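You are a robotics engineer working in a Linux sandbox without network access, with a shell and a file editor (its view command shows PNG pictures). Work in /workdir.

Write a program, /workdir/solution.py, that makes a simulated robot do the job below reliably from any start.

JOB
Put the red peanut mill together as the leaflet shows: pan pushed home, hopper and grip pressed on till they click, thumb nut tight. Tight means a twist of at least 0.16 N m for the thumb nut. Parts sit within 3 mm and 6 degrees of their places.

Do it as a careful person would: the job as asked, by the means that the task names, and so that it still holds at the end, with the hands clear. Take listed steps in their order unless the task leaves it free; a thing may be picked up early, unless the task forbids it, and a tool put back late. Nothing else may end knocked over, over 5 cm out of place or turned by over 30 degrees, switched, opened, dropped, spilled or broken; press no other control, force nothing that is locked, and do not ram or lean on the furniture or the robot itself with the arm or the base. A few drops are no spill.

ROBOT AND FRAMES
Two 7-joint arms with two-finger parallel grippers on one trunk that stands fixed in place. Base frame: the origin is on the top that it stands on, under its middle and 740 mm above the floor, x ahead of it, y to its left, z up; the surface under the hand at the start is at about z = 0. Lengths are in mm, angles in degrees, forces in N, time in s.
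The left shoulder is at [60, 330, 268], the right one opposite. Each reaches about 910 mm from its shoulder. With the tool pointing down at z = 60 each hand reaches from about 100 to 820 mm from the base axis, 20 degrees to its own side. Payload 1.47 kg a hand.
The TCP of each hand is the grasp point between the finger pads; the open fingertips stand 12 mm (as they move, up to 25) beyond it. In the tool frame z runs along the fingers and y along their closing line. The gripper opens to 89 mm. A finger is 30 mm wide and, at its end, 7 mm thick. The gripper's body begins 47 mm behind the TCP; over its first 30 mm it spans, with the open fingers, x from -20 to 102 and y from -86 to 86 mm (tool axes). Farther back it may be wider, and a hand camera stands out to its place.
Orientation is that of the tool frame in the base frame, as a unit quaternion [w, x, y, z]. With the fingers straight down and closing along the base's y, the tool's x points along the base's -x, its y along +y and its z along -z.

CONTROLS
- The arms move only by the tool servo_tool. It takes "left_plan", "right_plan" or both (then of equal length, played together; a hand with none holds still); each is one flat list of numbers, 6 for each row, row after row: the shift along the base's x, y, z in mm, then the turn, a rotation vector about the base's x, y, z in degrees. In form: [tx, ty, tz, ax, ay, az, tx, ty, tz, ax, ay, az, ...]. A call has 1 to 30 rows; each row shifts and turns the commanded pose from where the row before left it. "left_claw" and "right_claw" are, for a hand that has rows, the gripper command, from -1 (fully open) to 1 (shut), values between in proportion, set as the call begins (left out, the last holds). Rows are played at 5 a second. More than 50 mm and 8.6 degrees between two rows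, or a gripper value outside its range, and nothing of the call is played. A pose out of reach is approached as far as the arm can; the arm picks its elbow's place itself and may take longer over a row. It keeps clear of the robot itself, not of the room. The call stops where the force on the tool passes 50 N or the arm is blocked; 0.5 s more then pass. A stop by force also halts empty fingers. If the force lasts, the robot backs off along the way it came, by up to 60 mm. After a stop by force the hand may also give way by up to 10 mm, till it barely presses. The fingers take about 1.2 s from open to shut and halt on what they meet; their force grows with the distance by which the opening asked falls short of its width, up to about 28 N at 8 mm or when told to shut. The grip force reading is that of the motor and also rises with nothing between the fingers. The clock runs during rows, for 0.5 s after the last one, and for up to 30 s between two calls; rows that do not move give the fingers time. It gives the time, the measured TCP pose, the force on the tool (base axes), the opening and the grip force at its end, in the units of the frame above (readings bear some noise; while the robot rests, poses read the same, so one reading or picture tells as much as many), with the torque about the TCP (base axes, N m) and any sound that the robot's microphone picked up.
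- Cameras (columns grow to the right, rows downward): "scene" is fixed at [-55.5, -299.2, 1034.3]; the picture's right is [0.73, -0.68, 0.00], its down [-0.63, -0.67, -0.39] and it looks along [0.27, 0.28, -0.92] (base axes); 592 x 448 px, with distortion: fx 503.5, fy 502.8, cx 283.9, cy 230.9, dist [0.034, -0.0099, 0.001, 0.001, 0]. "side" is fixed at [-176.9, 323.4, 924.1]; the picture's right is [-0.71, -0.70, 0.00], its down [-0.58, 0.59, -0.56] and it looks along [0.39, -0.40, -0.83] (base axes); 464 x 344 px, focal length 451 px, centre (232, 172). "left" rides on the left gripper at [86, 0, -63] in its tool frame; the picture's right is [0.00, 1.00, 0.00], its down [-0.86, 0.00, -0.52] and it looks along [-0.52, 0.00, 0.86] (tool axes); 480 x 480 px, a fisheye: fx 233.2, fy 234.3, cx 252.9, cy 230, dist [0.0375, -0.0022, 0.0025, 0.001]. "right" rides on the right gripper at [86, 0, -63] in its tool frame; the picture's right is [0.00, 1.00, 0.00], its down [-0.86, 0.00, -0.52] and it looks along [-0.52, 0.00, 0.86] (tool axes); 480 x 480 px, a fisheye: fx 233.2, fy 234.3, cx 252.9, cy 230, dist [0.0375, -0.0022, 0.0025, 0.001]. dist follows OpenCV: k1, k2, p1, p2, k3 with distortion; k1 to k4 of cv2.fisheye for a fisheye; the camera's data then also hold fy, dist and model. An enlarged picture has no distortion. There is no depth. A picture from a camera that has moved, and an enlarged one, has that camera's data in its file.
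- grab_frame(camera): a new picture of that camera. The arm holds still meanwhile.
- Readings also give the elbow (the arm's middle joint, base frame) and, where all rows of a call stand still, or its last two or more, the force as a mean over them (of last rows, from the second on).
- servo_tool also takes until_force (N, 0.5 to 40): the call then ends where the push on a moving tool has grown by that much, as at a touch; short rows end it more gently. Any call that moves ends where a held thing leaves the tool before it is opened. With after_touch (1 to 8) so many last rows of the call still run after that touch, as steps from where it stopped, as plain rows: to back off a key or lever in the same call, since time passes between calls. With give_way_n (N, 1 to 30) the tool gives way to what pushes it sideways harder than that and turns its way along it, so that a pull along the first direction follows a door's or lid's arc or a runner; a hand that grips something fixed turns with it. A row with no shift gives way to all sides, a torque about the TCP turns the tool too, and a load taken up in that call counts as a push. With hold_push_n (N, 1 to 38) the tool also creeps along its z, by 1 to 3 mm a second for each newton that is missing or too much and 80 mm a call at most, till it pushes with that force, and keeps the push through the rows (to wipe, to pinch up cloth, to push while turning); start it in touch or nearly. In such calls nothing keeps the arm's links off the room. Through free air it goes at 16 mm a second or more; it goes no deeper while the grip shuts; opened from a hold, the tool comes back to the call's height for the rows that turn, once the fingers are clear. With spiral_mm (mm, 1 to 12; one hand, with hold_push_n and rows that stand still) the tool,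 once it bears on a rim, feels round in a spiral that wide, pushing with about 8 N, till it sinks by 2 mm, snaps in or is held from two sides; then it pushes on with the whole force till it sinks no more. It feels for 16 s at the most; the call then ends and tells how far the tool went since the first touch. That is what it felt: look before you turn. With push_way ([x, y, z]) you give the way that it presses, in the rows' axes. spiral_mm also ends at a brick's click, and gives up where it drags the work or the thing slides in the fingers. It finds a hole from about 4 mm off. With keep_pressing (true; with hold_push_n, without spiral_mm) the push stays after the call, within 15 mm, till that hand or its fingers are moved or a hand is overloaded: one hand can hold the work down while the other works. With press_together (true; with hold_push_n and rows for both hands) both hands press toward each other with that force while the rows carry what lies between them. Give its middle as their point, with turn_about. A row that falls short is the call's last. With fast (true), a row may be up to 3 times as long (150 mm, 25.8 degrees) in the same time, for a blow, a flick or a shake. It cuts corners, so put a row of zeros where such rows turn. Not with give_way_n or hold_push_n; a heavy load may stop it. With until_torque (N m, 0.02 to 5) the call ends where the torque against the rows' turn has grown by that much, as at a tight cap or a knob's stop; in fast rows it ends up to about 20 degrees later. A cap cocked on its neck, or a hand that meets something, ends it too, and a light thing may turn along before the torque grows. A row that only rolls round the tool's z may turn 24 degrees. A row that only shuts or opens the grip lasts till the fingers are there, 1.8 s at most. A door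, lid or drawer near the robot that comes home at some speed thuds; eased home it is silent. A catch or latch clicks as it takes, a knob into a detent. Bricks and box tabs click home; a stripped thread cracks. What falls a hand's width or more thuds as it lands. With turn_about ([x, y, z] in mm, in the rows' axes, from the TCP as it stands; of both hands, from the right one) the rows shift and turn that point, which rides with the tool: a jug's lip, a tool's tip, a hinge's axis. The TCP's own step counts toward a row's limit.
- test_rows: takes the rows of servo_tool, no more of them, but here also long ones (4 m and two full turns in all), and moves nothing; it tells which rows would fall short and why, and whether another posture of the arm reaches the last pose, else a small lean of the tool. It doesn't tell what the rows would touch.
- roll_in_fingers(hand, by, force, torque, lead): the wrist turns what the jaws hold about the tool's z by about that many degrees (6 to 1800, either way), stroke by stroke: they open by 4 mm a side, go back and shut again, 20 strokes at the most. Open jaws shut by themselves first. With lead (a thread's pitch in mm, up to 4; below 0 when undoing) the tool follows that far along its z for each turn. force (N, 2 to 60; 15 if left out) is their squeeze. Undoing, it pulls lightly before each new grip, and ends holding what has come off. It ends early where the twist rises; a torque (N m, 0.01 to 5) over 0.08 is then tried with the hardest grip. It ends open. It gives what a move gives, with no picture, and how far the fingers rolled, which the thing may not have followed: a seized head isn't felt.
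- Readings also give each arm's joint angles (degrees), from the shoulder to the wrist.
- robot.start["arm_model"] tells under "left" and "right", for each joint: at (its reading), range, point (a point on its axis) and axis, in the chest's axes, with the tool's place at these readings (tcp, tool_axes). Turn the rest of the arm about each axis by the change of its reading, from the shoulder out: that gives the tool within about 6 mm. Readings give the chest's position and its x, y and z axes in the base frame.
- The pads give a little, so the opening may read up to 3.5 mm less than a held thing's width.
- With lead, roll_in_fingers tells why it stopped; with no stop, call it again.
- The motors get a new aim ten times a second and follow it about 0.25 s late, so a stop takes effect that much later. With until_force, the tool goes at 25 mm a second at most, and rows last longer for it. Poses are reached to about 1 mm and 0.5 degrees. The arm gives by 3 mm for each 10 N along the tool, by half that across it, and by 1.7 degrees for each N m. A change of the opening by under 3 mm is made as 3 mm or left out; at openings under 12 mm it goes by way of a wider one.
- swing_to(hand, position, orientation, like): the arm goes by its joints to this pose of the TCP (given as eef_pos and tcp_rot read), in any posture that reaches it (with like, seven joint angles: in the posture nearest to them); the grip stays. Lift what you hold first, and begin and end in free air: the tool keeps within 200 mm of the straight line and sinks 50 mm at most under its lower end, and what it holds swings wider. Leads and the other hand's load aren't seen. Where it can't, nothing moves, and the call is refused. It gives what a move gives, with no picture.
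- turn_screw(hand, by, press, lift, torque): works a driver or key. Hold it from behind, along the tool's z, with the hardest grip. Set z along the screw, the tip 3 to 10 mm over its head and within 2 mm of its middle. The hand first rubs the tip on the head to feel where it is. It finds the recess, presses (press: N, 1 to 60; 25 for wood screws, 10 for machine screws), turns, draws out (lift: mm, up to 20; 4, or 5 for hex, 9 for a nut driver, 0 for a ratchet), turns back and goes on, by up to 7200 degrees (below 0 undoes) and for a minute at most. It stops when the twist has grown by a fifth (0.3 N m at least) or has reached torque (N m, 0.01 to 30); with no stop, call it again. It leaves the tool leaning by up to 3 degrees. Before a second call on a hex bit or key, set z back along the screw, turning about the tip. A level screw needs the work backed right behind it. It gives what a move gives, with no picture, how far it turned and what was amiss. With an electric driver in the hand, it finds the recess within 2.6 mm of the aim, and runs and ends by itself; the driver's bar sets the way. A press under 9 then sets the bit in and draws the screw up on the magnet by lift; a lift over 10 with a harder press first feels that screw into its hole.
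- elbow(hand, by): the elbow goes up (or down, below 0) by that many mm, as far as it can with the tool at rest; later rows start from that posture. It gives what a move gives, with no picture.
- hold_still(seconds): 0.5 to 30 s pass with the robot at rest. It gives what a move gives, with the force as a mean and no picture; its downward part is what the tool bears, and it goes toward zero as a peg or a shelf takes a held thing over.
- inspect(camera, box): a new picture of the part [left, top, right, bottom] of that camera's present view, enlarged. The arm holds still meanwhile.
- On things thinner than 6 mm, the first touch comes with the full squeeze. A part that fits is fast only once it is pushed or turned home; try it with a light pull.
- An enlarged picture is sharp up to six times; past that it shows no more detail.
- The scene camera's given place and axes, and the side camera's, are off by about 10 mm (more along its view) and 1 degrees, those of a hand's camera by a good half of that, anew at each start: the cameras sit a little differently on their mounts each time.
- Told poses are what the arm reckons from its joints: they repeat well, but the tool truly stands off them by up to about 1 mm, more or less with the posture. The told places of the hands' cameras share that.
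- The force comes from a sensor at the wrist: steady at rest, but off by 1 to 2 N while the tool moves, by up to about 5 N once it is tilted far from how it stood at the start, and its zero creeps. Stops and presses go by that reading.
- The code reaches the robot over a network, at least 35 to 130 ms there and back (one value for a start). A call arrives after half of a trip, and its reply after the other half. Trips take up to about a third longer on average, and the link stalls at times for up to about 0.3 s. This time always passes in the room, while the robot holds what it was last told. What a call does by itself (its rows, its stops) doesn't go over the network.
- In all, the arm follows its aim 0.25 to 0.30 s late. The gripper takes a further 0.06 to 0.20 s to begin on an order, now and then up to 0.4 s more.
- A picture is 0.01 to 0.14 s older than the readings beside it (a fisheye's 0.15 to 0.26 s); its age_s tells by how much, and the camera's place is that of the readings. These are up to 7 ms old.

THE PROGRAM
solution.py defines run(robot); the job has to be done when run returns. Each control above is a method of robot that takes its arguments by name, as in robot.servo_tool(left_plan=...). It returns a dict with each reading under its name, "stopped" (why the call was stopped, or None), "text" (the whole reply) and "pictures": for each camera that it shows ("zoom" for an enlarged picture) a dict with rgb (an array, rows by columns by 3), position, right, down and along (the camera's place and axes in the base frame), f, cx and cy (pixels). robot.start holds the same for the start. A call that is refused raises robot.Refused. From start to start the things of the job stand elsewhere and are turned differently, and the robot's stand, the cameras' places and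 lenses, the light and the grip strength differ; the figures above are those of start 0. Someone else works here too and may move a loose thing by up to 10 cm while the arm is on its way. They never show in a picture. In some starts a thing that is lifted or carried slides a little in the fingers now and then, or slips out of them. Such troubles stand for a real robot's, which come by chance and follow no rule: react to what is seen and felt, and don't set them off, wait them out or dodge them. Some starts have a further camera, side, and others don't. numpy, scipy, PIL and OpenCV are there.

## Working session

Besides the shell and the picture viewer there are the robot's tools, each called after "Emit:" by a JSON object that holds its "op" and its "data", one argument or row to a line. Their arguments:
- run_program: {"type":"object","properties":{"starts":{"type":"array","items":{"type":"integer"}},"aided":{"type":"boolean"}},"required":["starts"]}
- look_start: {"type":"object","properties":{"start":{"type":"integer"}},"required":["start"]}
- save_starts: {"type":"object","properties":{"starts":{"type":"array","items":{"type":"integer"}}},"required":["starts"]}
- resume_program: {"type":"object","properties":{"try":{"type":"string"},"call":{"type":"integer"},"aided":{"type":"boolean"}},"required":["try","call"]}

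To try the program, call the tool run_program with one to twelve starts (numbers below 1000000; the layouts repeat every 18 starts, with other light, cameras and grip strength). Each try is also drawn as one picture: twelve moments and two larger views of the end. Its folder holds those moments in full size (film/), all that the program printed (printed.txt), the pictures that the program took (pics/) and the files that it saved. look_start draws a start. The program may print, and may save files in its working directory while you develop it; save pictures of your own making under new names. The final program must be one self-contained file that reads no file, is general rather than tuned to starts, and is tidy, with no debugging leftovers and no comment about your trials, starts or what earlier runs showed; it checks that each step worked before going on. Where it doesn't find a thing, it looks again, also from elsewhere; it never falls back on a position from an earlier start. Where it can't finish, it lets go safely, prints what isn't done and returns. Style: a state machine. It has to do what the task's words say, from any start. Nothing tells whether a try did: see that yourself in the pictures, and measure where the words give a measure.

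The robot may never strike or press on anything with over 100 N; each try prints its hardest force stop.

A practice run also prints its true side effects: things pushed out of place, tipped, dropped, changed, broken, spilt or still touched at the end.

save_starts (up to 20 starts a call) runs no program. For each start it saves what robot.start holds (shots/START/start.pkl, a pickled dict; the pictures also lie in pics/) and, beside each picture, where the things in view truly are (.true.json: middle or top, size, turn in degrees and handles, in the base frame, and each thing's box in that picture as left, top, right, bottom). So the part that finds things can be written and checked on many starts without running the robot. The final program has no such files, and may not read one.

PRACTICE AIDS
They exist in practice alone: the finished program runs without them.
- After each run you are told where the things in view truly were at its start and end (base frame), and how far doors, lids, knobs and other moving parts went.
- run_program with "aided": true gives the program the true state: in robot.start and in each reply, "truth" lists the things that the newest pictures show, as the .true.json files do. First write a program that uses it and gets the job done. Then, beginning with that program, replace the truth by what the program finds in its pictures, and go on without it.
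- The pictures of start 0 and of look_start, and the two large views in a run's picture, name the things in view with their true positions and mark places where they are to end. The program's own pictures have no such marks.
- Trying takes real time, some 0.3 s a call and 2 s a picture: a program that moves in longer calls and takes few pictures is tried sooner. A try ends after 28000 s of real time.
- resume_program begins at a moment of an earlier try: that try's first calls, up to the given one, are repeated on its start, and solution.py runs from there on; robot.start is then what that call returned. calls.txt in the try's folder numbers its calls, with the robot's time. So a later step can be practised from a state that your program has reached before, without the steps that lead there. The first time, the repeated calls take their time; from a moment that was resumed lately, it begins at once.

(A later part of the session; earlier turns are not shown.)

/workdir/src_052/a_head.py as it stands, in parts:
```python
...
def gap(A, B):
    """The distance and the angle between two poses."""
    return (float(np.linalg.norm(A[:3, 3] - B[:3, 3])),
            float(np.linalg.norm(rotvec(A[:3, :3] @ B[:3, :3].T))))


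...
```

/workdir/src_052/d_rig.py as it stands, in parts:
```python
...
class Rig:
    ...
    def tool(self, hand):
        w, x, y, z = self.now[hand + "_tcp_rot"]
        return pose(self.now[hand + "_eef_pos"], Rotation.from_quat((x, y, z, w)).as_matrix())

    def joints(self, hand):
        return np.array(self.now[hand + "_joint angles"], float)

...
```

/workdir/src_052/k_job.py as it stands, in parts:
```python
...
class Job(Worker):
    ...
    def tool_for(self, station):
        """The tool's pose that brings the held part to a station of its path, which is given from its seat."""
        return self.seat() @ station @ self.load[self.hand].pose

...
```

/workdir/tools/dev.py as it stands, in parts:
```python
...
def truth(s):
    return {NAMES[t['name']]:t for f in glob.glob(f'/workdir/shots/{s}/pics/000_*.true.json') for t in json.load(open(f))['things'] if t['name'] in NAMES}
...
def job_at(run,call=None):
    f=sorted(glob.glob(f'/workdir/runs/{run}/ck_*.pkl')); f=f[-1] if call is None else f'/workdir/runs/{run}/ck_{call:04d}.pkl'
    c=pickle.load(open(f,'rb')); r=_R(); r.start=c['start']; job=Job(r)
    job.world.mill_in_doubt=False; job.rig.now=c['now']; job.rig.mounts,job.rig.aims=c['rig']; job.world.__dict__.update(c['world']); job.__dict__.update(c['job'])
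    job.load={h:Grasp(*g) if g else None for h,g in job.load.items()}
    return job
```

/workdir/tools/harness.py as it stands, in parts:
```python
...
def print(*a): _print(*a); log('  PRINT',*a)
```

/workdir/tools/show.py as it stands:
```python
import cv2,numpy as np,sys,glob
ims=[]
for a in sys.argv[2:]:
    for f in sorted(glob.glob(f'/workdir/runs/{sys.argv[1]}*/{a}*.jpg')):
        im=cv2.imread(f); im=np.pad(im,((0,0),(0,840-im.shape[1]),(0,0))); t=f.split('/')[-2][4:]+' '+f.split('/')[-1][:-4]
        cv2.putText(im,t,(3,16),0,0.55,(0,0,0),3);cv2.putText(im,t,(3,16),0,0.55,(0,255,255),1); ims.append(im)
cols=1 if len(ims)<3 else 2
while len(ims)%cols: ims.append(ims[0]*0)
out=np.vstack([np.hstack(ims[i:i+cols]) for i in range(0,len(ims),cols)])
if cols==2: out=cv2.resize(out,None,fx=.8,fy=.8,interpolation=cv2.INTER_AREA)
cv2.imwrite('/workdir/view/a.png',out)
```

```bash
cd /workdir && sed -n 84,125p runs/053_start118/log.txt | cut -c1-240; cat src/b2_models.py; cat tools/dev.py
```

```text
336 auger seek (sim 555, real 731)
   examine 348 auger [0.47, 0.49] w0.39 n389 [ 180.4 -348.5   16. ] tilt 91 yaw 75 
348 auger pick (sim 571, real 749)
   > 351 test_rows ["hand would fall short: row 2 (row 2: the arm would meet the robot's body; short by 9.0 mm and 0.0 degrees; no "]
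   > 354 test_rows ["hand would fall short: row 2 (row 2: the arm would meet the robot's body; short by 9.0 mm and 0.0 degrees; no "]
   begin right cost 13.8 w19 yaw 150 lean -105 at [-21.   12.1  69.8] q [3, -21, -14, 148, -10, 85, 106]
   confirm 359 auger [0.54] w0.42 n176 [-0.8  0.2  0.3] [0.  0.1 0. ] 
   confirm 362 auger [0.57] w0.51 n153 [-0.1  0.1  0.7] [ 0.2  0.4 -0.1] 
   > 364 r  p [181.4, -374.9, 37.6] F [-1.6, 0.5, 1.9] w 18.4
366 auger carry (sim 610, real 791)
366 auger set_down (sim 610, real 791)
   begin right cost 8.4 to [268.8 138.    4.2] tilt 15 q [-18, 35, 3, 101, 38, 126, -153]
   measure 385 auger [0.35, 0.49] w0.31 n300 [-5.8 -7.  -0.5] [-3.9  2.9 -0.2] 
   > 398 r ['stopped in row 1 (right hand): touch'] p [398.1, -265.2, 88.0] F [-0.7, 1.7, 1.8] w 18.0
   ease 398 -45.7:0.4 -39.3:0.7 -33.0:0.5 -27.9:0.3 -24.5:0.2 -20.2:0.3 -15.9:0.3 -12.1:0.2 -8.8:0.5 -5.8:0.5 -4.8:0.3/F2,0 -4.7:0.3/F2,0
   examine 412 auger [0.49, 0.39] w0.38 n215 [ 391.9 -258.5   53.7] tilt 1 yaw -0 
412 auger pick (sim 669, real 858)
   begin right cost 1.0 w19 yaw -165 lean 0 at [ 0.   0.  82.7] q [24, -25, -11, 142, -6, 63, 2]
   confirm 416 auger [0.39] w0.35 n108 [-0.7  0.8  0.1] [0.8 0.3 0. ] 
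   confirm 419 auger [0.5] w0.43 n107 [-0.5  0.4  0.2] [0.2 0.4 0. ] 
   > 421 r  p [391.7, -257.9, 90.9] F [-0.5, 0.0, -0.3] w 18.8
423 auger carry (sim 702, real 906)
   begin right cost 0.1 to [  0.   0. 156.] tilt 0 q [66, -15, -6, 125, -2, 70, 3]
   measure 445 auger [0.53, 0.57] w0.47 n236 [0.7 0.3 0.3] [-0.4 -0.3 -0. ] [0.54/967 [-0.7  0.3  0.4]] [0.47/809 [1.1 0.2 0.4]]
445 auger insert (sim 724, real 937)
   measure 449 auger [0.6, 0.45] w0.42 n214 [0.7 0.1 0.1] [-0.2 -0.2 -0. ] [0.53/935 [-0.8  0.4  0.8]] [0.55/356 [ 1.1 -1.  -0.1]]
   ease 457 -12.1:0.6 -9.4:0.8 -7.9:0.7 -6.3:0.4 -4.2:0.5 -1.8:0.5 0.4:0.3
   slide 482 93 89 85 82 77 73 69 65 62 58/F0,2(-0.2,-0.2) 53 49 45 41 37 33 29 25 22 17/F0,2(0.1,0.2) 13 9 6 2 1/F4,0(0.0,-0.4)
484 auger verify (sim 761, real 995)
   verify 487 auger [0.58, 0.53] w0.47 n180 [0.5 0.1 0.1] [-0.3 -0.7 -0. ] [0.55/816 [-0.9  0.6  0.8]] [0.53/684 [1.4 0.3 0.4]]
487 hopper pick (sim 762, real 998)
   REFUSED swing_to it found no way there; nothing right [72, 29, -5, 83, 3, 68, 6] from [[15, -27, -7, 130, -15, 86, 132], [63, -16, -3, 126, -2, 70, 3]]
   begin right cost 1.2 w59 yaw -90 lean 0 at [ 0.   0.  58.4] q [71, 29, -5, 83, 3, 68, -24]
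   confirm 495 hopper [0.72] w0.68 n308 [-0.2 -2.3  0.6] [-0.1 -0.6  0. ] 
   confirm 498 hopper [0.71] w0.69 n298 [-0.5  0.5  0.1] [0.3 0.  0. ] 
   > 500 r  p [287.6, 238.4, 67.9] F [-0.1, -0.1, -0.1] w 58.0
502 hopper carry (sim 792, real 1032)
   begin right cost 0.1 to [ 0.  0. 74.] tilt 0 q [66, -14, -6, 128, -2, 66, 3]
   measure 518 hopper [0.7, 0.73] w0.61 n496 [ 0.8 -0.  -0.7] [-0.1  0.5  0. ] [0.52/801 [-0.4  0.2  0.7]] [0.42/707 [ 0.3 -1.1 -0.2]]
518 hopper insert (sim 806, real 1057)
   measure 522 hopper [0.7, 0.58] w0.56 n510 [ 0.2  0.5 -4. ] [ 0.3 -0.1  0. ] [0.50/499 [-0.3  1.   1.2]] [0.41/546 [ 0.5 -1.  -0.3]]
   measure 526 hopper [0.69, 0.59] w0.57 n520 [-0.3  0.  -0.1] [ 0.1  0.  -0. ] [0.53/517 [-0.3  0.6  1. ]] [0.47/550 [ 0.8 -0.7  0.1]]

# ---------------------------------------------------------------- the mill, its parts and its surroundings
# A part's origin is on its underside, on its axis. The mill's front is its -y.

BOARD_TOP = 8.0
ROD_TOP = 164.5
CRANK_THROW = 75.0


def mill_body():
    plate = np.vstack([arc(14, a, a + 90, c) for a, c in
                       ((0, (48, 41)), (90, (-48, 41)), (180, (-48, -81)), (270, (48, -81)))])
    wall = np.array([(27.3, 36), (27.3, -33), (30.3, -40), (39, -40), (39, 43)])
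    outlets = [arc(4.5, centre=c, count=20) for c in arc(14.5, count=4)]
    socket = np.vstack([arc(33, 10.1, 169.9, count=20), arc(26.1, 167.2, 12.8, count=20)])
    return Body([Prism([plate], 0, 10), Prism([np.vstack([wall, wall[::-1] * (-1, 1)])], 10, 54),
                 Prism([rectangle(-39, 39, -40, 43)] + outlets, 54, 62),
                 Prism([socket], 62, 74), Prism([-socket], 62, 74),
                 Lathe([(0, 62), (3, 62), (3, ROD_TOP - 1), (2, ROD_TOP), (0, ROD_TOP)])], 2.5)


def pan_body():
    outer = [(-26, 0), (26, 0), (26, 72), (23, 75), (-23, 75), (-26, 72)]
    return Body([Prism([outer, rectangle(-23.1, 23.1, 3, 71)], 4, 36), Prism([outer], 0, 4),
                 block(-7, 7, -30, 0, 9, 35)], 2.0)


def auger_body():
    return Body([Lathe([(3.3, 0), (16.2, 0), (17.2, 1), (17.2, 4), (9.4, 24), (9.4, 81.3), (3.3, 81.3)]),
                 Lathe([(3.3, 81), (6.6, 81), (6.6, 91), (3.3, 91)], edges=False),
                 Lathe([(4, 28), (15.3, 28), (15.3, 55), (4, 55)], edges=False)])


def crank_body():
    outline = np.vstack([arc(14.5, 28.9, 331.1, count=30), arc(11, -140.5, 140.5, (CRANK_THROW, 0), count=28)])
    return Body([Prism([outline, rectangle(-6.8, 6.8, -6.8, 6.8)], 0, 10),
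                 Lathe([(0, 10), (4, 10), (4, 24.8), (2.8, 26), (0, 26)], (CRANK_THROW, 0))])


RING = Body([Lathe([(18, 0), (24.5, 0), (25.5, 1), (25.5, 22.8), (24.3, 24), (21.4, 24)])])
LUGS = Body([block(25.3, 33.6, -5, 5, 0, 11.2), block(-33.6, -25.3, -5, 5, 0, 11.2)], 1.0)

BODIES = {
    "mill": mill_body(),
    "pan": pan_body(),
    "burr": Body(RING.shapes + [block(24, 33.6, -5, 5, 0, 11.2), block(-33.6, -24, -5, 5, 0, 11.2)]),
    "auger": auger_body(),
    "hopper": Body([Lathe([(25.9, 0), (29.5, 0), (29.5, 56), (25.9, 56)])], 2.0),
    "cover": Body([Lathe([(10, 0), (24.4, 0), (25.4, 1), (25.4, 7), (29.5, 7), (29.5, 16.5), (28, 18), (10, 18)])]),
    "crank": crank_body(),
    "nut": Body([Lathe([(3.3, 0), (9, 0), (9, 4), (13.4, 4), (13.4, 15), (3.3, 15)])], 1.0),
    "grip": Body([Lathe([(0, 17), (4.3, 17), (4.3, 0), (12, 0), (12, 18), (14.5, 24), (14.5, 30.5), (13.6, 33.2),
                         (12, 35.2), (9.6, 36.6), (6, 38), (0, 38)])], 1.0),
    "board": Body([block(-310, 310, -140, 140, 0, BOARD_TOP)], 12.0),
    "fittings": Body([block(125, 135, 30, 80, BOARD_TOP, 16), block(175, 185, 30, 80, BOARD_TOP, 16),
                      Lathe([(0, BOARD_TOP), (2.8, BOARD_TOP), (2.8, 24), (0, 24)], (215, -70))]),
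    "leaflet": Body([Prism([[(0, 0), (193, 0), (150, 263), (146, 265)]], -210, 210)], 12.0),
}

# The square at the auger's top, which takes the crank.
SQUARE = Body([block(-6.5, 6.5, -6.5, 6.5, 81.3, 89.8), block(-5.3, 5.3, -5.3, 5.3, 89, 91)], 0.6)

# The table, the robot's stand and the feet of its arms with the room that it leaves round them, in the base frame.
TABLE = Body([block(-90, 900, -900, 900, -40, 0, False)])
STAND = Body([Lathe([(0, 0), (52, 0), (52, 50), (36, 76), (24, 100), (0, 100)]), block(-115, 80, -27, 27, 100, 121),
              Lathe([(0, 120), (20, 120), (24, 300), (45, 700), (0, 700)], (-14, 0))], 4.0)
FOOT = Body([Lathe([(0, 0), (66, 0), (66, 320), (0, 320)])], 4.0)
FEET = np.array([(60, 330, 0), (60, -330, 0)], float)

# Where each part belongs, in the mill's frame.
SEATS = {"mill": shift(), "pan": shift(0, -39, 10), "burr": shift(z=62), "auger": shift(z=62), "hopper": shift(z=74),
         "cover": shift(z=123), "crank": shift(z=143.3), "nut": shift(z=154), "grip": shift(CRANK_THROW, 0, 154)}


# ---------------------------------------------------------------- the gripper, in the tool's frame

FULL_OPENING = 88.8
FINGER = Body([block(-15.5, 15.5, 0.3, 7.5, -38, 0.3, False), block(-12, 12, 6, 13, -50, -7, False),
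               block(-15, 15, 3, 45, -85, -38, False)])
PALM = Body([block(-26, 33, -56, 56, -150, -44, False)])


def fingertip(opening):
    """How far the fingertips stand beyond the TCP."""
    return float(np.sqrt(54.7 ** 2 - (opening / 2 - 9.4) ** 2) - 30)


def gripper_screens(tool, opening):
    finger = shift(0, opening / 2, fingertip(opening))
    return [(FINGER, tool @ finger), (FINGER, tool @ turn(EZ, 180) @ finger), (PALM, tool)]

import glob,pickle,time,sys,json,inspect,os
SRC=sorted(glob.glob('/workdir/src/*.py'))
for _f in SRC: exec(compile(open(_f).read(),_f,'exec'))
np.set_printoptions(precision=2,suppress=True,linewidth=170)
def told(p):
    u,_,v=np.linalg.svd(np.c_[p['right'],p['down'],p['along']]); return pose(p['position'],u@v)
def old_view(f,he=None):
    p=pickle.load(open(f,'rb')); C=told(p)
    x=np.load(f"/workdir/runs/004_start0/he_{p['cam'][0]}.npy") if he is None else he
    v=View(p,C@twist(np.r_[x[:3],x[3:]/300])); v.p=p; return v
def draw(view,pieces,T,others=(),size=480,off=None,im=None,col=(0,255,0),gain=1.3):
    s=size/view.rgb.shape[1]
    if im is None: im=cv2.resize((255*(view.rgb[:,:,::-1]/255.)**(1/gain)).astype(np.uint8),None,fx=s,fy=s,interpolation=cv2.INTER_CUBIC)
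    rows=visible_edges(pieces,T,view,others)
    if len(rows):
      for u,v in (view.project(rows[:,:3])+.5)*s-.5: cv2.circle(im,(int(u*16),int(v*16)),12,col,-1,cv2.LINE_AA,4)
    return im
def tile(ims,cols,out='/workdir/view/a.png'):
    H=max(i.shape[0] for i in ims);W=max(i.shape[1] for i in ims)
    ims=[np.pad(i,((0,H-i.shape[0]),(0,W-i.shape[1]),(0,0))) for i in ims]
    while len(ims)%cols: ims.append(np.zeros_like(ims[0]))
    cv2.imwrite(out,np.vstack([np.hstack(ims[i:i+cols]) for i in range(0,len(ims),cols)]))
def label(im,t,y=14): cv2.putText(im,t,(3,y),0,0.45,(0,0,0),3);cv2.putText(im,t,(3,y),0,0.45,(0,255,255),1); return im
def load_view(f):
    t=pickle.load(open(f,'rb')); return View({'rgb':t[0],'f':t[2][0],'fy':t[2][1],'cx':t[3][0],'cy':t[3][1]},t[1])
I4=np.eye(4)
NAMES={'peanut mill':'mill','catch pan':'pan','ring burr':'burr','auger':'auger','hopper cover':'cover','crank':'crank','hopper':'hopper','thumb nut':'nut','crank grip':'grip','mill leaflet':'leaflet','mill board':'board'}
def truth(s):
    return {NAMES[t['name']]:t for f in glob.glob(f'/workdir/shots/{s}/pics/000_*.true.json') for t in json.load(open(f))['things'] if t['name'] in NAMES}
def survey(s):
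    f=sorted(glob.glob(f'/workdir/runs/*_start{s}/survey.pkl'))[-1]; d=pickle.load(open(f,'rb'))
    d['views']=[View({'rgb':rgb,'f':fo[0],'fy':fo[1],'cx':m[0],'cy':m[1]},T@d['mounts'][h],gripper_screens(T,88.8)) for h,T,rgb,fo,m in d['shots']]
    return d
ORDER=['pan','burr','auger','hopper','cover','crank','nut','grip']
def world_of(s):
    w=World(); w.mill_in_doubt=False; tr=truth(s); w.mill,w.board,w.leaflet,w.loose=pickle.load(open(f'/workdir/shots/{s}/world.pkl','rb'))
    for n,T in w.loose.items():
        b=BODIES[n]
        if tr[n]['tilt']==0: T=level(T,0)
        T=T.copy(); T[:3,3]+=np.array(tr[n]['centre'])-apply(T,b.centre); w.loose[n]=T
    st=pickle.load(open(f'/workdir/shots/{s}/start.pkl','rb')); chest = pose(st["chest position"], np.array(st["chest axes"]).T)
    return w,{h:Arm(st['arm_model'][h],chest) for h in HANDS}
def describe(G):
    z=G[:3,2]; y=G[:3,1]; yaw=heading(np.cross(y,EZ)); f=turn(EZ,yaw)[:3,0]
    return f"yaw {yaw:4.0f} lean {np.degrees(np.arctan2(z@f,-z[2])):4.0f} at {np.round(G[:3,3])}"
TN={id(b):n for n,b in BODIES.items()}; TN.update({id(TABLE):'table',id(STAND):'stand',id(FOOT):'foot',id(BACK_WALL):'wall',id(CLUTTER):'clutter'})
def worst(things,poses,balls):
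    poses=list(poses); r=[(min(room_among([t],carried(p,balls))[0] for p in poses),TN.get(id(t[0]),'?')) for t in things]; r.sort(); return f'{r[0][1]} {r[0][0]:.1f}'
def explain(arms,o,things,opening):
    arm=arms[o.hand]; q=[o.posture]
    for T in o.way[1:]: q.append(arm.solve(T[None],q[-1],12)[0][0])
    q=np.array(q); b=whole_arm(arm,q); r=sorted((room_among([t],b[:,3:11]).min(),TN.get(id(t[0]),'?')) for t in things)[0]
    return f"pads {worst(things,stations(o.way[None]),pad_balls(opening))}; shell {worst(things,stations(o.way[None]),shell_balls(opening))}; strain {arm.strain(q).max():.1f} links {r[1]} {r[0]:.0f} self {room_between(b[:,8:],b[:,:3]).min()+10:.0f} q {q[-1].round().astype(int).tolist()}"
class _R:
    Refused=Exception
def job_at(run,call=None):
    f=sorted(glob.glob(f'/workdir/runs/{run}/ck_*.pkl')); f=f[-1] if call is None else f'/workdir/runs/{run}/ck_{call:04d}.pkl'
    c=pickle.load(open(f,'rb')); r=_R(); r.start=c['start']; job=Job(r)
    job.world.mill_in_doubt=False; job.rig.now=c['now']; job.rig.mounts,job.rig.aims=c['rig']; job.world.__dict__.update(c['world']); job.__dict__.update(c['job'])
    job.load={h:Grasp(*g) if g else None for h,g in job.load.items()}
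    return job
```

```bash
cd /workdir && sed -n 200,270p tools/harness.py; cat > /tmp/p1.py <<'E'
exec(open('/workdir/tools/dev.py').read())
for run,a,b in (('053_start111',141,143),('053_start114',136,138)):
    j=job_at(run,a); h=j.hand
    print(run,h,'tool0',j.rig.tool(h)[:3,3],'aim0',j.rig.aims[h][:3,3],j.rig.joints(h))
    goal=j.tool_for(j.path[1])
    k=job_at(run,b)
    print(' goal',goal[:3,3],'tool',k.rig.tool(h)[:3,3],'aim',k.rig.aims[h][:3,3],gap(goal,k.rig.tool(h)),k.rig.joints(h))
    print(k.rig.now['text'])
E
python3 /tmp/p1.py
```

```text
    _ch(s,hand); n=s.load[hand].name; _CH[n]+=1
    if 'slips' in FAULTS and _CH[n]==(1,3,4,6)[(int(sum(s.rig.robot.start['left_eef_pos'])*10)+ORDER.index(n))%4]: log('  ## SLIPPED',n,_CH[n]); raise Slipped('injected')
Worker.check_hold=_c
if 'lane' in FAULTS: PAN_LANE=Body([block(-90,90,-215,-40,0,200,False)])
_seating=Planner.seating
def _st(s,n):
    if 'practice' not in FAULTS or 'pan' in s.world.seats: return _seating(s,n)
    s.world.seats['pan']=SEATS['pan']; r=_seating(s,n); del s.world.seats['pan']; return r
Planner.seating=_st
_pk=Job.pick
def _p3(s):
    if s.part=='grip' and _fault('endwise'):
        keep=HOLDS['grip']; HOLDS['grip']=[]
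        try: return _pk(s)
        finally: HOLDS['grip']=keep
    r=_pk(s); q=DROPS.get(s.part)
    if q and q[0] in('wall','foot') and s.load[s.hand]:
        kind=q.pop(0); h=s.hand; w=s.world; G=s.load[h].pose; B=BODIES[s.part]
        if kind=='wall': goal=apply(w.leaflet,(193,0,0))*(1,1,0)+(0,310*side(h),0); d=EX; back=(100,120,140)
        else: a=np.random.default_rng().uniform(-40,70)*-side(h); d=-turn(EZ,a)[:3,0]; goal=FEET[int(h=='right')]-66*d; back=(110,140,170)
        P=[]
        for b in back:
          for spin in range(0,360,15):
            for e in (90,-90):
                R=turn(EZ,heading(d)+e)@turn(EY,90)@turn(EZ,spin); P.append(pose(goal-b*d+30*EZ)@pose(-apply(R,B.centre))@R)
        P=np.array([[shift(z=110)@p,p] for p in P]); ways=P@G
        c=grasp_tightness(slant_cost(ways[:,-1])+np.repeat([0,1,2],48),w.things(s.part),ways,29)
        o=s.begin(s.planner.options([h],ways,c,w.things(s.part),[None]*len(ways))); s.creep(h,o.way[1])
        s.rig.step(h,d*45+EZ*15,speed=110,**{h+'_claw':1-2*60/FULL_OPENING}); s.rig.move(h,o.way[0]); s.rig.call('hold_still',seconds=3); s.rig.jaws(h,0)
        log('  ## THROWN',kind,goal); raise Trouble('thrown')
    return r
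_p3.__name__='pick'; Job.pick=_p3
_SKIP=('rig','world','planner')
def run(robot):
    dev=Dev(robot); state=None
    if RESUME:
        c=pickle.load(open(f'/workdir/runs/{RESUME[0]}/ck_{RESUME[1]:04d}.pkl','rb')); dev.start=c['start']; dev.n=RESUME[1]
    first={k:v for k,v in dev.start.items() if k!='pictures'}; first['pictures']={h:dev.start['pictures'][h] for h in HANDS}
    job=_DEV[0]=Job(dev); state=job.survey
    if RESUME:
        job.world.mill_in_doubt=False; job.rig.now=c['now']; job.rig.mounts,job.rig.aims=c['rig']; job.world.__dict__.update(c['world']); job.__dict__.update(c['job']); state=getattr(job,c['state'])
        job.load={h:Grasp(*g) if g else None for h,g in job.load.items()}
    while state:
        j={k:v for k,v in job.__dict__.items() if k not in _SKIP}; j['load']={h:tuple(g) if g else None for h,g in job.load.items()}
        if not os.path.exists(f'ck_{dev.n:04d}.pkl'): pickle.dump(dict(start=first,now={k:v for k,v in job.rig.now.items() if k!='pictures'},rig=(job.rig.mounts,job.rig.aims),world=job.world.__dict__,job=j,state=state.__name__),open(f'ck_{dev.n:04d}.pkl','wb'))
        if state.__name__!='choose': log(f"{dev.n} {job.part} {state.__name__} (sim {dev.t:.0f}, real {time.time()-_T0:.0f})")
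        before=sum(job.setbacks.values()); state=job.advance(state)
        if sum(job.setbacks.values())>before: log('!! TROUBLE')
        if STOP_AFTER and job.done(STOP_AFTER) and state.__name__=='choose': break
    log('truth',_TRUTH); log('end',dev.n,'sim',dev.t,'real',round(time.time()-_T0),dict(job.setbacks),'mill',job.world.mill[:3,3],round(heading(job.world.mill[:3,0]),1))
_print=print
def print(*a): _print(*a); log('  PRINT',*a)
053_start111 right tool0 [441.6  54.3 226.3] aim0 [442.21  53.81 227.11] [53.6 14.  -9.4 99.9  2.5 66.3 55.8]
 goal [442.25  54.13  54.79] tool [442.6  53.9  58.8] aim [442.25  54.13  54.79] (4.027640924785596, 0.9579831118411387) [ 51.1  26.9  -6.8 110.7   5.8  42.9  53. ]
time: 243.9
left_eef_pos: [495.6, 218.1, 207.3]
left_tcp_rot: [0.201, 0.794, 0.457, -0.346]
left_force: [-0.1, -0.7, -0.9]
left_wrist_torque: [-0.01, 0.05, -0.02]
left_width: 88.8
left_grasp_force: 0.0
left_joint angles: [2.3, 16.6, -8.1, 106.0, 38.7, 90.4, 42.4]
left_elbow: [194.1, 331.9, 533.9]
right_eef_pos: [442.6, 53.9, 58.8]
right_tcp_rot: [-0.003, 0.994, -0.106, -0.008]
right_force: [-0.5, -1.6, 6.3]
right_wrist_torque: [-0.06, 0.52, 0.09]
right_width: 52.0
right_grasp_force: 27.4
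right_joint angles: [51.1, 26.9, -6.8, 110.7, 5.8, 42.9, 53.0]
right_elbow: [177.0, -194.0, 506.0]
right joints allow a turn about the tool's z of: [150.0, -270.0]
chest position: [-0.1, -0.0, 267.9]
chest axes: [[1.0, 0.0, 0.0001], [0.0, 1.0, 0.0], [-0.0001, 0.0, 1.0]]
053_start114 left tool0 [ 172.6 -125.5  228. ] aim0 [ 172.4  -125.62  227.63] [ 65.5   0.   10.7 117.   -0.2  62.9 -96.8]
 goal [ 172.63 -125.07   54.79] tool [ 172.6 -126.3   58.8] aim [ 172.63 -125.07   54.79] (4.19681689102738, 0.9075294078504361) [ 65.3  15.6  11.  128.7  -6.3  35.7 -91.9]
time: 228.1
left_eef_pos: [172.6, -126.3, 58.8]
left_tcp_rot: [0.007, -0.062, 0.998, -0.003]
left_force: [0.2, 0.5, 3.2]
left_wrist_torque: [0.14, -0.36, 0.04]
left_width: 14.0
left_grasp_force: 27.5
left_joint angles: [65.3, 15.6, 11.0, 128.7, -6.3, 35.7, -91.9]
left_elbow: [105.1, 209.2, 536.2]
right_eef_pos: [313.3, -181.7, 339.7]
right_tcp_rot: [-0.048, 0.93, -0.34, -0.131]
right_force: [0.1, -0.3, -0.4]
right_wrist_torque: [0.05, 0.04, -0.01]
right_width: 88.9
right_grasp_force: 0.1
right_joint angles: [29.5, -30.5, -7.9, 126.5, 10.2, 91.1, 62.5]
right_elbow: [-27.1, -387.1, 547.0]
left joints allow a turn about the tool's z of: [120.0, -300.0]
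chest position: [0.1, -0.1, 268.1]
chest axes: [[1.0, 0.0, 0.0], [0.0, 1.0, 0.0], [0.0, 0.0, 1.0]]
```

```bash
cd /workdir && cat > /tmp/p2.py <<'E'
exec(open('/workdir/tools/dev.py').read())
for s in range(18):
    t=truth(s).get('auger')
    if t and t['tilt']>30: print(s,t['centre'],t['tilt'],t['yaw'])
E
python3 /tmp/p2.py; grep -h "examine.*auger.*tilt [89]" runs/04*/log.txt runs/05*/log.txt | awk '{print $0}' | cut -c1-100 | tail -25; cat src/g2_locate.py src/f_find.py
```

```text
1 [285.0, -304.0, 15.0] 90 -13.0
9 [285.0, -336.0, 15.0] 92 171.0
10 [180.0, -355.0, 15.0] 92 171.0
12 [157.0, -497.0, 15.0] 92 2.0
16 [126.0, -224.0, 15.0] 92 106.0
   examine 92 auger [0.56, 0.4] w0.38 n356 [ 157.  -496.8   15.6] tilt 92 yaw 99 
   examine 96 auger [0.54, 0.48] w0.46 n484 [ 126.  -223.8   15.1] tilt 92 yaw -5 
   examine 93 auger [0.49, 0.64] w0.48 n363 [ 285.6 -303.2   15.8] tilt 90 yaw 84 
   examine 95 auger [0.54, 0.48] w0.47 n485 [ 126.3 -224.2   15.1] tilt 92 yaw 23 
   examine 270 auger [0.47, 0.53] w0.42 n350 [ 146.9 -234.    14.9] tilt 92 yaw -119 
   examine 93 auger [0.5, 0.63] w0.48 n365 [ 285.6 -303.2   16. ] tilt 90 yaw 84 
   examine 91 auger [0.46, 0.57] w0.44 n373 [ 180.9 -354.3   15.4] tilt 92 yaw 76 
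   examine 92 auger [0.52, 0.54] w0.44 n420 [ 285.4 -335.9   15.9] tilt 92 yaw 97 
   examine 377 auger [0.5, 0.62] w0.47 n364 [ 285.8 -335.8   15.8] tilt 92 yaw 96 
   examine 93 auger [0.62, 0.59] w0.50 n369 [ 157.1 -497.2   15.8] tilt 92 yaw 103 
   examine 94 auger [0.52, 0.51] w0.47 n485 [ 125.5 -224.5   15.7] tilt 92 yaw -20 
   examine 260 auger [0.4, 0.47] w0.35 n362 [ 458.1 -157.6   24.1] tilt 92 yaw 135 
   examine 93 auger [0.5, 0.57] w0.44 n367 [ 285.1 -303.7   16.3] tilt 90 yaw -12 
   examine 331 auger [0.36, 0.14] w0.14 n424 [ 411.5 -229.8   31. ] tilt 87 yaw -170 
   examine 93 auger [0.53, 0.63] w0.50 n372 [ 285.1 -303.5   15.9] tilt 90 yaw -1 
   examine 93 auger [0.56, 0.53] w0.47 n421 [ 284.8 -336.1   15.3] tilt 92 yaw 102 
   examine 270 auger [0.05, 0.15] w0.03 n396 [ 334.9 -163.5   28.9] tilt 81 yaw -169 
   examine 276 auger [0.15, 0.38] w0.13 n422 [ 409.8 -233.9   23.1] tilt 86 yaw -172 
   examine 282 auger [0.05, 0.12] w0.04 n234 [ 324.2 -481.2   26.8] tilt 84 yaw -99 
   examine 93 auger [0.56, 0.55] w0.48 n420 [ 284.8 -336.    15.5] tilt 92 yaw 94 
   examine 91 auger [0.42, 0.5] w0.39 n375 [ 179.6 -355.3   15.8] tilt 92 yaw 83 
   examine 287 auger [0.43, 0.49] w0.36 n390 [ 179.1 -353.    16.7] tilt 91 yaw 89 
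   examine 311 auger [0.46, 0.49] w0.40 n391 [ 179.9 -351.    16.1] tilt 91 yaw 70 
   examine 348 auger [0.47, 0.49] w0.39 n389 [ 180.4 -348.5   16. ] tilt 91 yaw 75 


def level(T, height):
    """The pose set upright at a height."""
    return pose((*T[:2, 3], height)) @ turn(EZ, heading(T[:3, 0]))


def shows_red(view):
    red, green, blue = view.rgb.transpose(2, 0, 1)
    return np.mean((red > 1.7 * green + 8) & (blue > 0.7 * green)) > 0.005


def find_furniture(views, others):
    """The poses of the board and of the leaflet behind it."""
    chart = Chart(views, [0])
    matches = chart.search(BODIES["board"], UPRIGHT, np.arange(-102, -78, 0.5), 3)
    board = best_fit(BODIES["board"], [at for _, at in matches], views, (4, 4, 0, 0, 0, 0.7), others, play=2)

    def behind(poses):
        gaps = np.array([apply(inv(board.pose) @ at, [(0, -210, 0), (0, 210, 0)])[:, 1].min() for at in poses]) - 140
        return (gaps > 12) & (gaps < 150)

    lower_edge = Body([block(-1, 1, -210, 210, 0, 2)], 4.0)
    matches = chart.search(lower_edge, UPRIGHT, np.arange(-8, 8.1, 0.5), 3, behind)
    guesses = [at @ shift(y=y) @ turn(EX, 90) for _, at in matches for y in (-20, 0, 20)]
    leaflet = best_fit(BODIES["leaflet"], guesses, views, (2, 7, 0, 0, 0, 0.5), others, play=2)
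    if min(board.score, leaflet.score) < 0.3:
        raise Trouble("the board or the leaflet wasn't made out")
    return board.pose, leaflet.pose


# How a part is likely to lie, and how else it may come to rest: the axis and the angle of its tilt,
# and the step of its turns about the vertical. The parts that are easiest to tell come first.
RESTS = {"pan": [(EY, 0, 5)], "hopper": [(EY, 0, 360)], "cover": [(EY, 0, 360)], "crank": [(EY, 0, 5)],
         "burr": [(EY, 0, 15)], "auger": [(EY, 0, 360), (EY, 90, 8)], "nut": [(EY, 0, 360), (EY, 45, 30)],
         "grip": [(EY, 83, 15)]}
TUMBLES = {"pan": [(EY, 180, 5), (EY, 90, 5), (EY, -90, 5)], "hopper": [(EY, 90, 8)],
           "cover": [(EY, 180, 360), (EY, 90, 10)], "crank": [(EY, 190, 5), (EX, 90, 5), (EX, -90, 5)],
           "burr": [(EY, 180, 15), (EX, 90, 10)], "auger": [], "nut": [(EY, 180, 360), (EY, 90, 15)],
           "grip": [(EY, 0, 360)]}

# The middle of each part's plainest outline: turned over about it, the part looks much the same.
CORES = {"pan": (0, 37.5, 18), "burr": (0, 0, 12), "auger": (0, 0, 41), "hopper": (0, 0, 28), "cover": (0, 0, 12.5),
         "crank": (37.5, 0, 5), "nut": (0, 0, 9.5), "grip": (0, 0, 19)}


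def turned_over(name):
    return turn(EX, 180, CORES[name])


def by_lugs(place, views, things):
    """The burr's pose, turned about its axis to where the views show its lugs if that is plainly elsewhere."""
    fit = best_fit(LUGS, [place @ turn(EZ, spin) for spin in range(-90, 90, 10)], views, (0.2, 0.2, 0.2, 0.2, 0.2, 4),
                   things + [(RING, place)], frame=place, play=0.3)
    spin = wrap(heading((inv(place) @ fit.pose)[:3, 0]), 180)
    return place @ turn(EZ, spin) if fit.evidence > 12 and abs(spin) > 4 else place


def lookalikes(name, place, views, things):
    """The poses that a part's pose may have been mistaken for; nothing shows which end of the hopper is which."""
    turns = [(EX, 180)] * (name != "hopper") + [(EY, 180), (EZ, 180)] * (name in ("pan", "crank"))
    poses = [place @ turn(axis, degrees, CORES[name]) for axis, degrees in turns]
    return [by_lugs(each, views, things) for each in poses + [place]] if name == "burr" else poses


def find_part(name, chart, world, count, tumbled):
    """Fits of a part, the best first, at places that nothing else takes up."""
    body, things, fits = BODIES[name], world.in_sight(name), []
    core = body_balls(body) * (1, 1, 1, 0)
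    core = core[body.distance(core[:, :3]) < 0.5]
    solids = [(each, at) for each, at in things if each not in FLOOR]

    def free(poses):
        middles = (poses @ np.r_[body.centre, 1])[:, :3]
        taken = [np.all(np.abs(apply(inv(at), middles) - each.centre) < each.high - each.centre, 1)
                 for each, at in world.strewn(name)]
        return (room_among(solids, carried(poses, core)) > -1.5) & ~np.any(taken, 0)

    for axis, tilt, step in RESTS[name] + TUMBLES[name] * tumbled:
        for score, guess in chart.search(body, turn(axis, tilt), range(0, 360, step), count, free):
            clear = best_views(chart.views, apply(guess, body.centre), solids)
            fit = Fit([(body, UPRIGHT)], guess, clear, (2.5, 2.5, 3, 9, 9, 4), things)
            fits.append((score * (fit.score - 0.2) * np.sqrt(fit.points / len(fit.scores)), fit))
    return [fit for _, fit in sorted(fits, key=lambda pair: -pair[0]) if fit.score > 0.15 and fit.weakest > 0.06]


# ---------------------------------------------------------------- finding things

BENCH = np.array([(-80.0, -640.0), (750.0, 640.0)])


def around(point, reach):
    return point[:2] + np.array([(-reach, -reach), (reach, reach)])


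class Chart:
    """The edges of some views, sorted by direction and laid onto level planes over the table."""

    CELL, LEVEL, WAYS = 2.0, 4.0, 8

    def __init__(self, views, heights=(0, 8, 16), bounds=BENCH):
        """Things are sought within the bounds, with their lowest points at the heights."""
        self.views, self.heights, self.low = views, heights, bounds[0]
        self.size = tuple(((bounds[1] - bounds[0]) / self.CELL).astype(int))
        self.sheets = [sheet for sheet in map(self.flatten, views) if sheet]
        self.layers = {}

    def flatten(self, view):
        """A view's edges as if they lay on the table, on a grid of 1 mm."""
        def grid(low, high, cell):
            xy = np.stack(np.meshgrid(*(np.arange(a, b, cell) for a, b in zip(low, high))), 2)
            uv = view.project(np.c_[xy.reshape(-1, 2), np.zeros(xy.size // 2)])
            return xy, uv.reshape(xy.shape).astype(np.float32), view.covers(uv).reshape(xy.shape[:2])

        xy, _, seen = grid(self.low - 60, self.low + np.array(self.size) * self.CELL + 60, 10)
        if not seen.any():
            return None
        low = xy[seen].min(0) - 10
        _, uv, seen = grid(low, xy[seen].max(0) + 10, 1)
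        zoom = view.scale(np.r_[xy.mean((0, 1)), 0])
        tones = cv2.GaussianBlur(view.tones(), (0, 0), max(0.5, 0.5 * zoom))
        flat = cv2.GaussianBlur(cv2.remap(tones, uv, None, cv2.INTER_LINEAR), (0, 0), 0.7)
        gx, gy = (cv2.Sobel(flat, cv2.CV_32F, *d, scale=1 / 8) for d in ((1, 0), (0, 1)))
        xx, xy, yy = ((a * b).sum(2) for a, b in ((gx, gx), (gx, gy), (gy, gy)))
        noise = np.clip(np.median(np.sqrt(xx + yy)[seen]), 0.004, 0.012)
        ways = []
        for c, s in arc(1, 0, 180, count=self.WAYS + 1)[:-1]:
            across = c * c * xx + 2 * c * s * xy + s * s * yy
            strength = np.sqrt(np.maximum(0, across - 6 * (xx + yy - across) - 2 * noise ** 2))
            ways.append(cv2.dilate((250 * seen * strength / (strength + 4 * noise)).astype(np.uint8), np.ones((3, 3))))
        return view.eye, low, ways, seen.astype(np.uint8)

    def layer(self, level):
        if level not in self.layers:
            total, most = np.zeros((2, self.WAYS, *self.size[::-1]), np.uint16)
            count = np.zeros(self.size[::-1], np.uint16)
            for eye, low, ways, seen in self.sheets:
                grow = eye[2] / (eye[2] - level * self.LEVEL)
                warp = np.c_[np.eye(2) * grow * self.CELL, eye[:2] + (self.low - eye[:2]) * grow - low]
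                laid = [cv2.warpAffine(m, warp, self.size, flags=cv2.INTER_LINEAR | cv2.WARP_INVERSE_MAP)
                        for m in ways + [seen]]
                total, most, count = total + laid[:-1], np.maximum(most, laid[:-1]), count + laid[-1]
            self.layers[level] = ((most + total // np.maximum(count, 1)) // 2).astype(np.uint8)
        return self.layers[level]

    def match(self, rows):
        """How well edges (rows of a point and a direction) fit when shifted to each cell."""
        total = np.zeros(self.size[::-1], np.uint16)
        cells = np.rint(rows[:, :3] / (self.CELL, self.CELL, self.LEVEL)).astype(int)
        ways = np.rint(np.arctan2(rows[:, 3], -rows[:, 4]) / np.pi * self.WAYS).astype(int) % self.WAYS
        width, height = self.size
        for (x, y, level), way in zip(cells, ways):
            if abs(x) < width and abs(y) < height:
                total[max(0, -y):height - max(0, y), max(0, -x):width - max(0, x)] += \
                    self.layer(level)[way, max(0, y):height + min(0, y), max(0, x):width + min(0, x)]
        return total.astype(np.float32) / (250 * len(rows))

    def search(self, body, attitude, yaws, count, allowed=None):
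        """The best matches of a body that rests in an attitude, as scores and poses."""
        rest = shift(z=-body.lowest(attitude)) @ attitude
        rest = pose(-apply(rest, body.centre) * (1, 1, 0)) @ rest
        eye = apply(inv(rest), (0, 0, 450))
        rows = body.edges(eye)
        rows = rows[~body.hides(rows[:, :3], eye) & (np.abs(rows[:, 3:] @ rest[2, :3]) < 0.75)]
        rows = rows[np.random.default_rng(0).permutation(len(rows))[:70 if len(yaws) > 6 else 200]]
        placings = [shift(z=z) @ turn(EZ, yaw) @ rest for yaw in yaws for z in self.heights]
        best, which = np.zeros(self.size[::-1], np.float32), np.zeros(self.size[::-1], int)
        for i, T in enumerate(placings):
            score = self.match(np.c_[apply(T, rows[:, :3]), rows[:, 3:] @ T[:3, :3].T])
            which[score > best] = i
            best = np.maximum(best, score)
        y, x = np.nonzero((best >= cv2.dilate(best, np.ones((9, 9)))) & (best > 0.3 * best.max()))
        poses = np.array([pose((*(self.low + self.CELL * np.array(cell)), 0)) @ placings[i]
                          for *cell, i in zip(x, y, which[y, x])]).reshape(-1, 4, 4)
        order = np.argsort(-best[y, x])
        if allowed and len(order):
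            order = order[allowed(poses[order])]
        return [(float(best[y[i], x[i]]), poses[i]) for i in order[:count]]


def best_views(views, point, things):
    """The three sharpest of the views that have a point well in sight."""
    def shows(view):
        hidden = any(body.hides(apply(inv(at), [point]), apply(inv(at), view.eye))[0] for body, at in things)
        return view.covers(view.project(point), 14 * view.scale(point))[0] and not hidden

    return sorted(filter(shows, views), key=lambda view: -view.scale(point))[:3]


def best_fit(body, guesses, views, spread, others=(), **options):
    fits = [Fit([(body, np.eye(4))], guess, views, spread, others, **options) for guess in guesses]
    if not fits:
        raise Trouble("nothing in the pictures looks like what is sought")
    return max(fits, key=lambda fit: fit.evidence)
```

```bash
cd /workdir && python3 tools/show.py 053_start118 0287 0291 0294 0311
```

```text
(no output)
```

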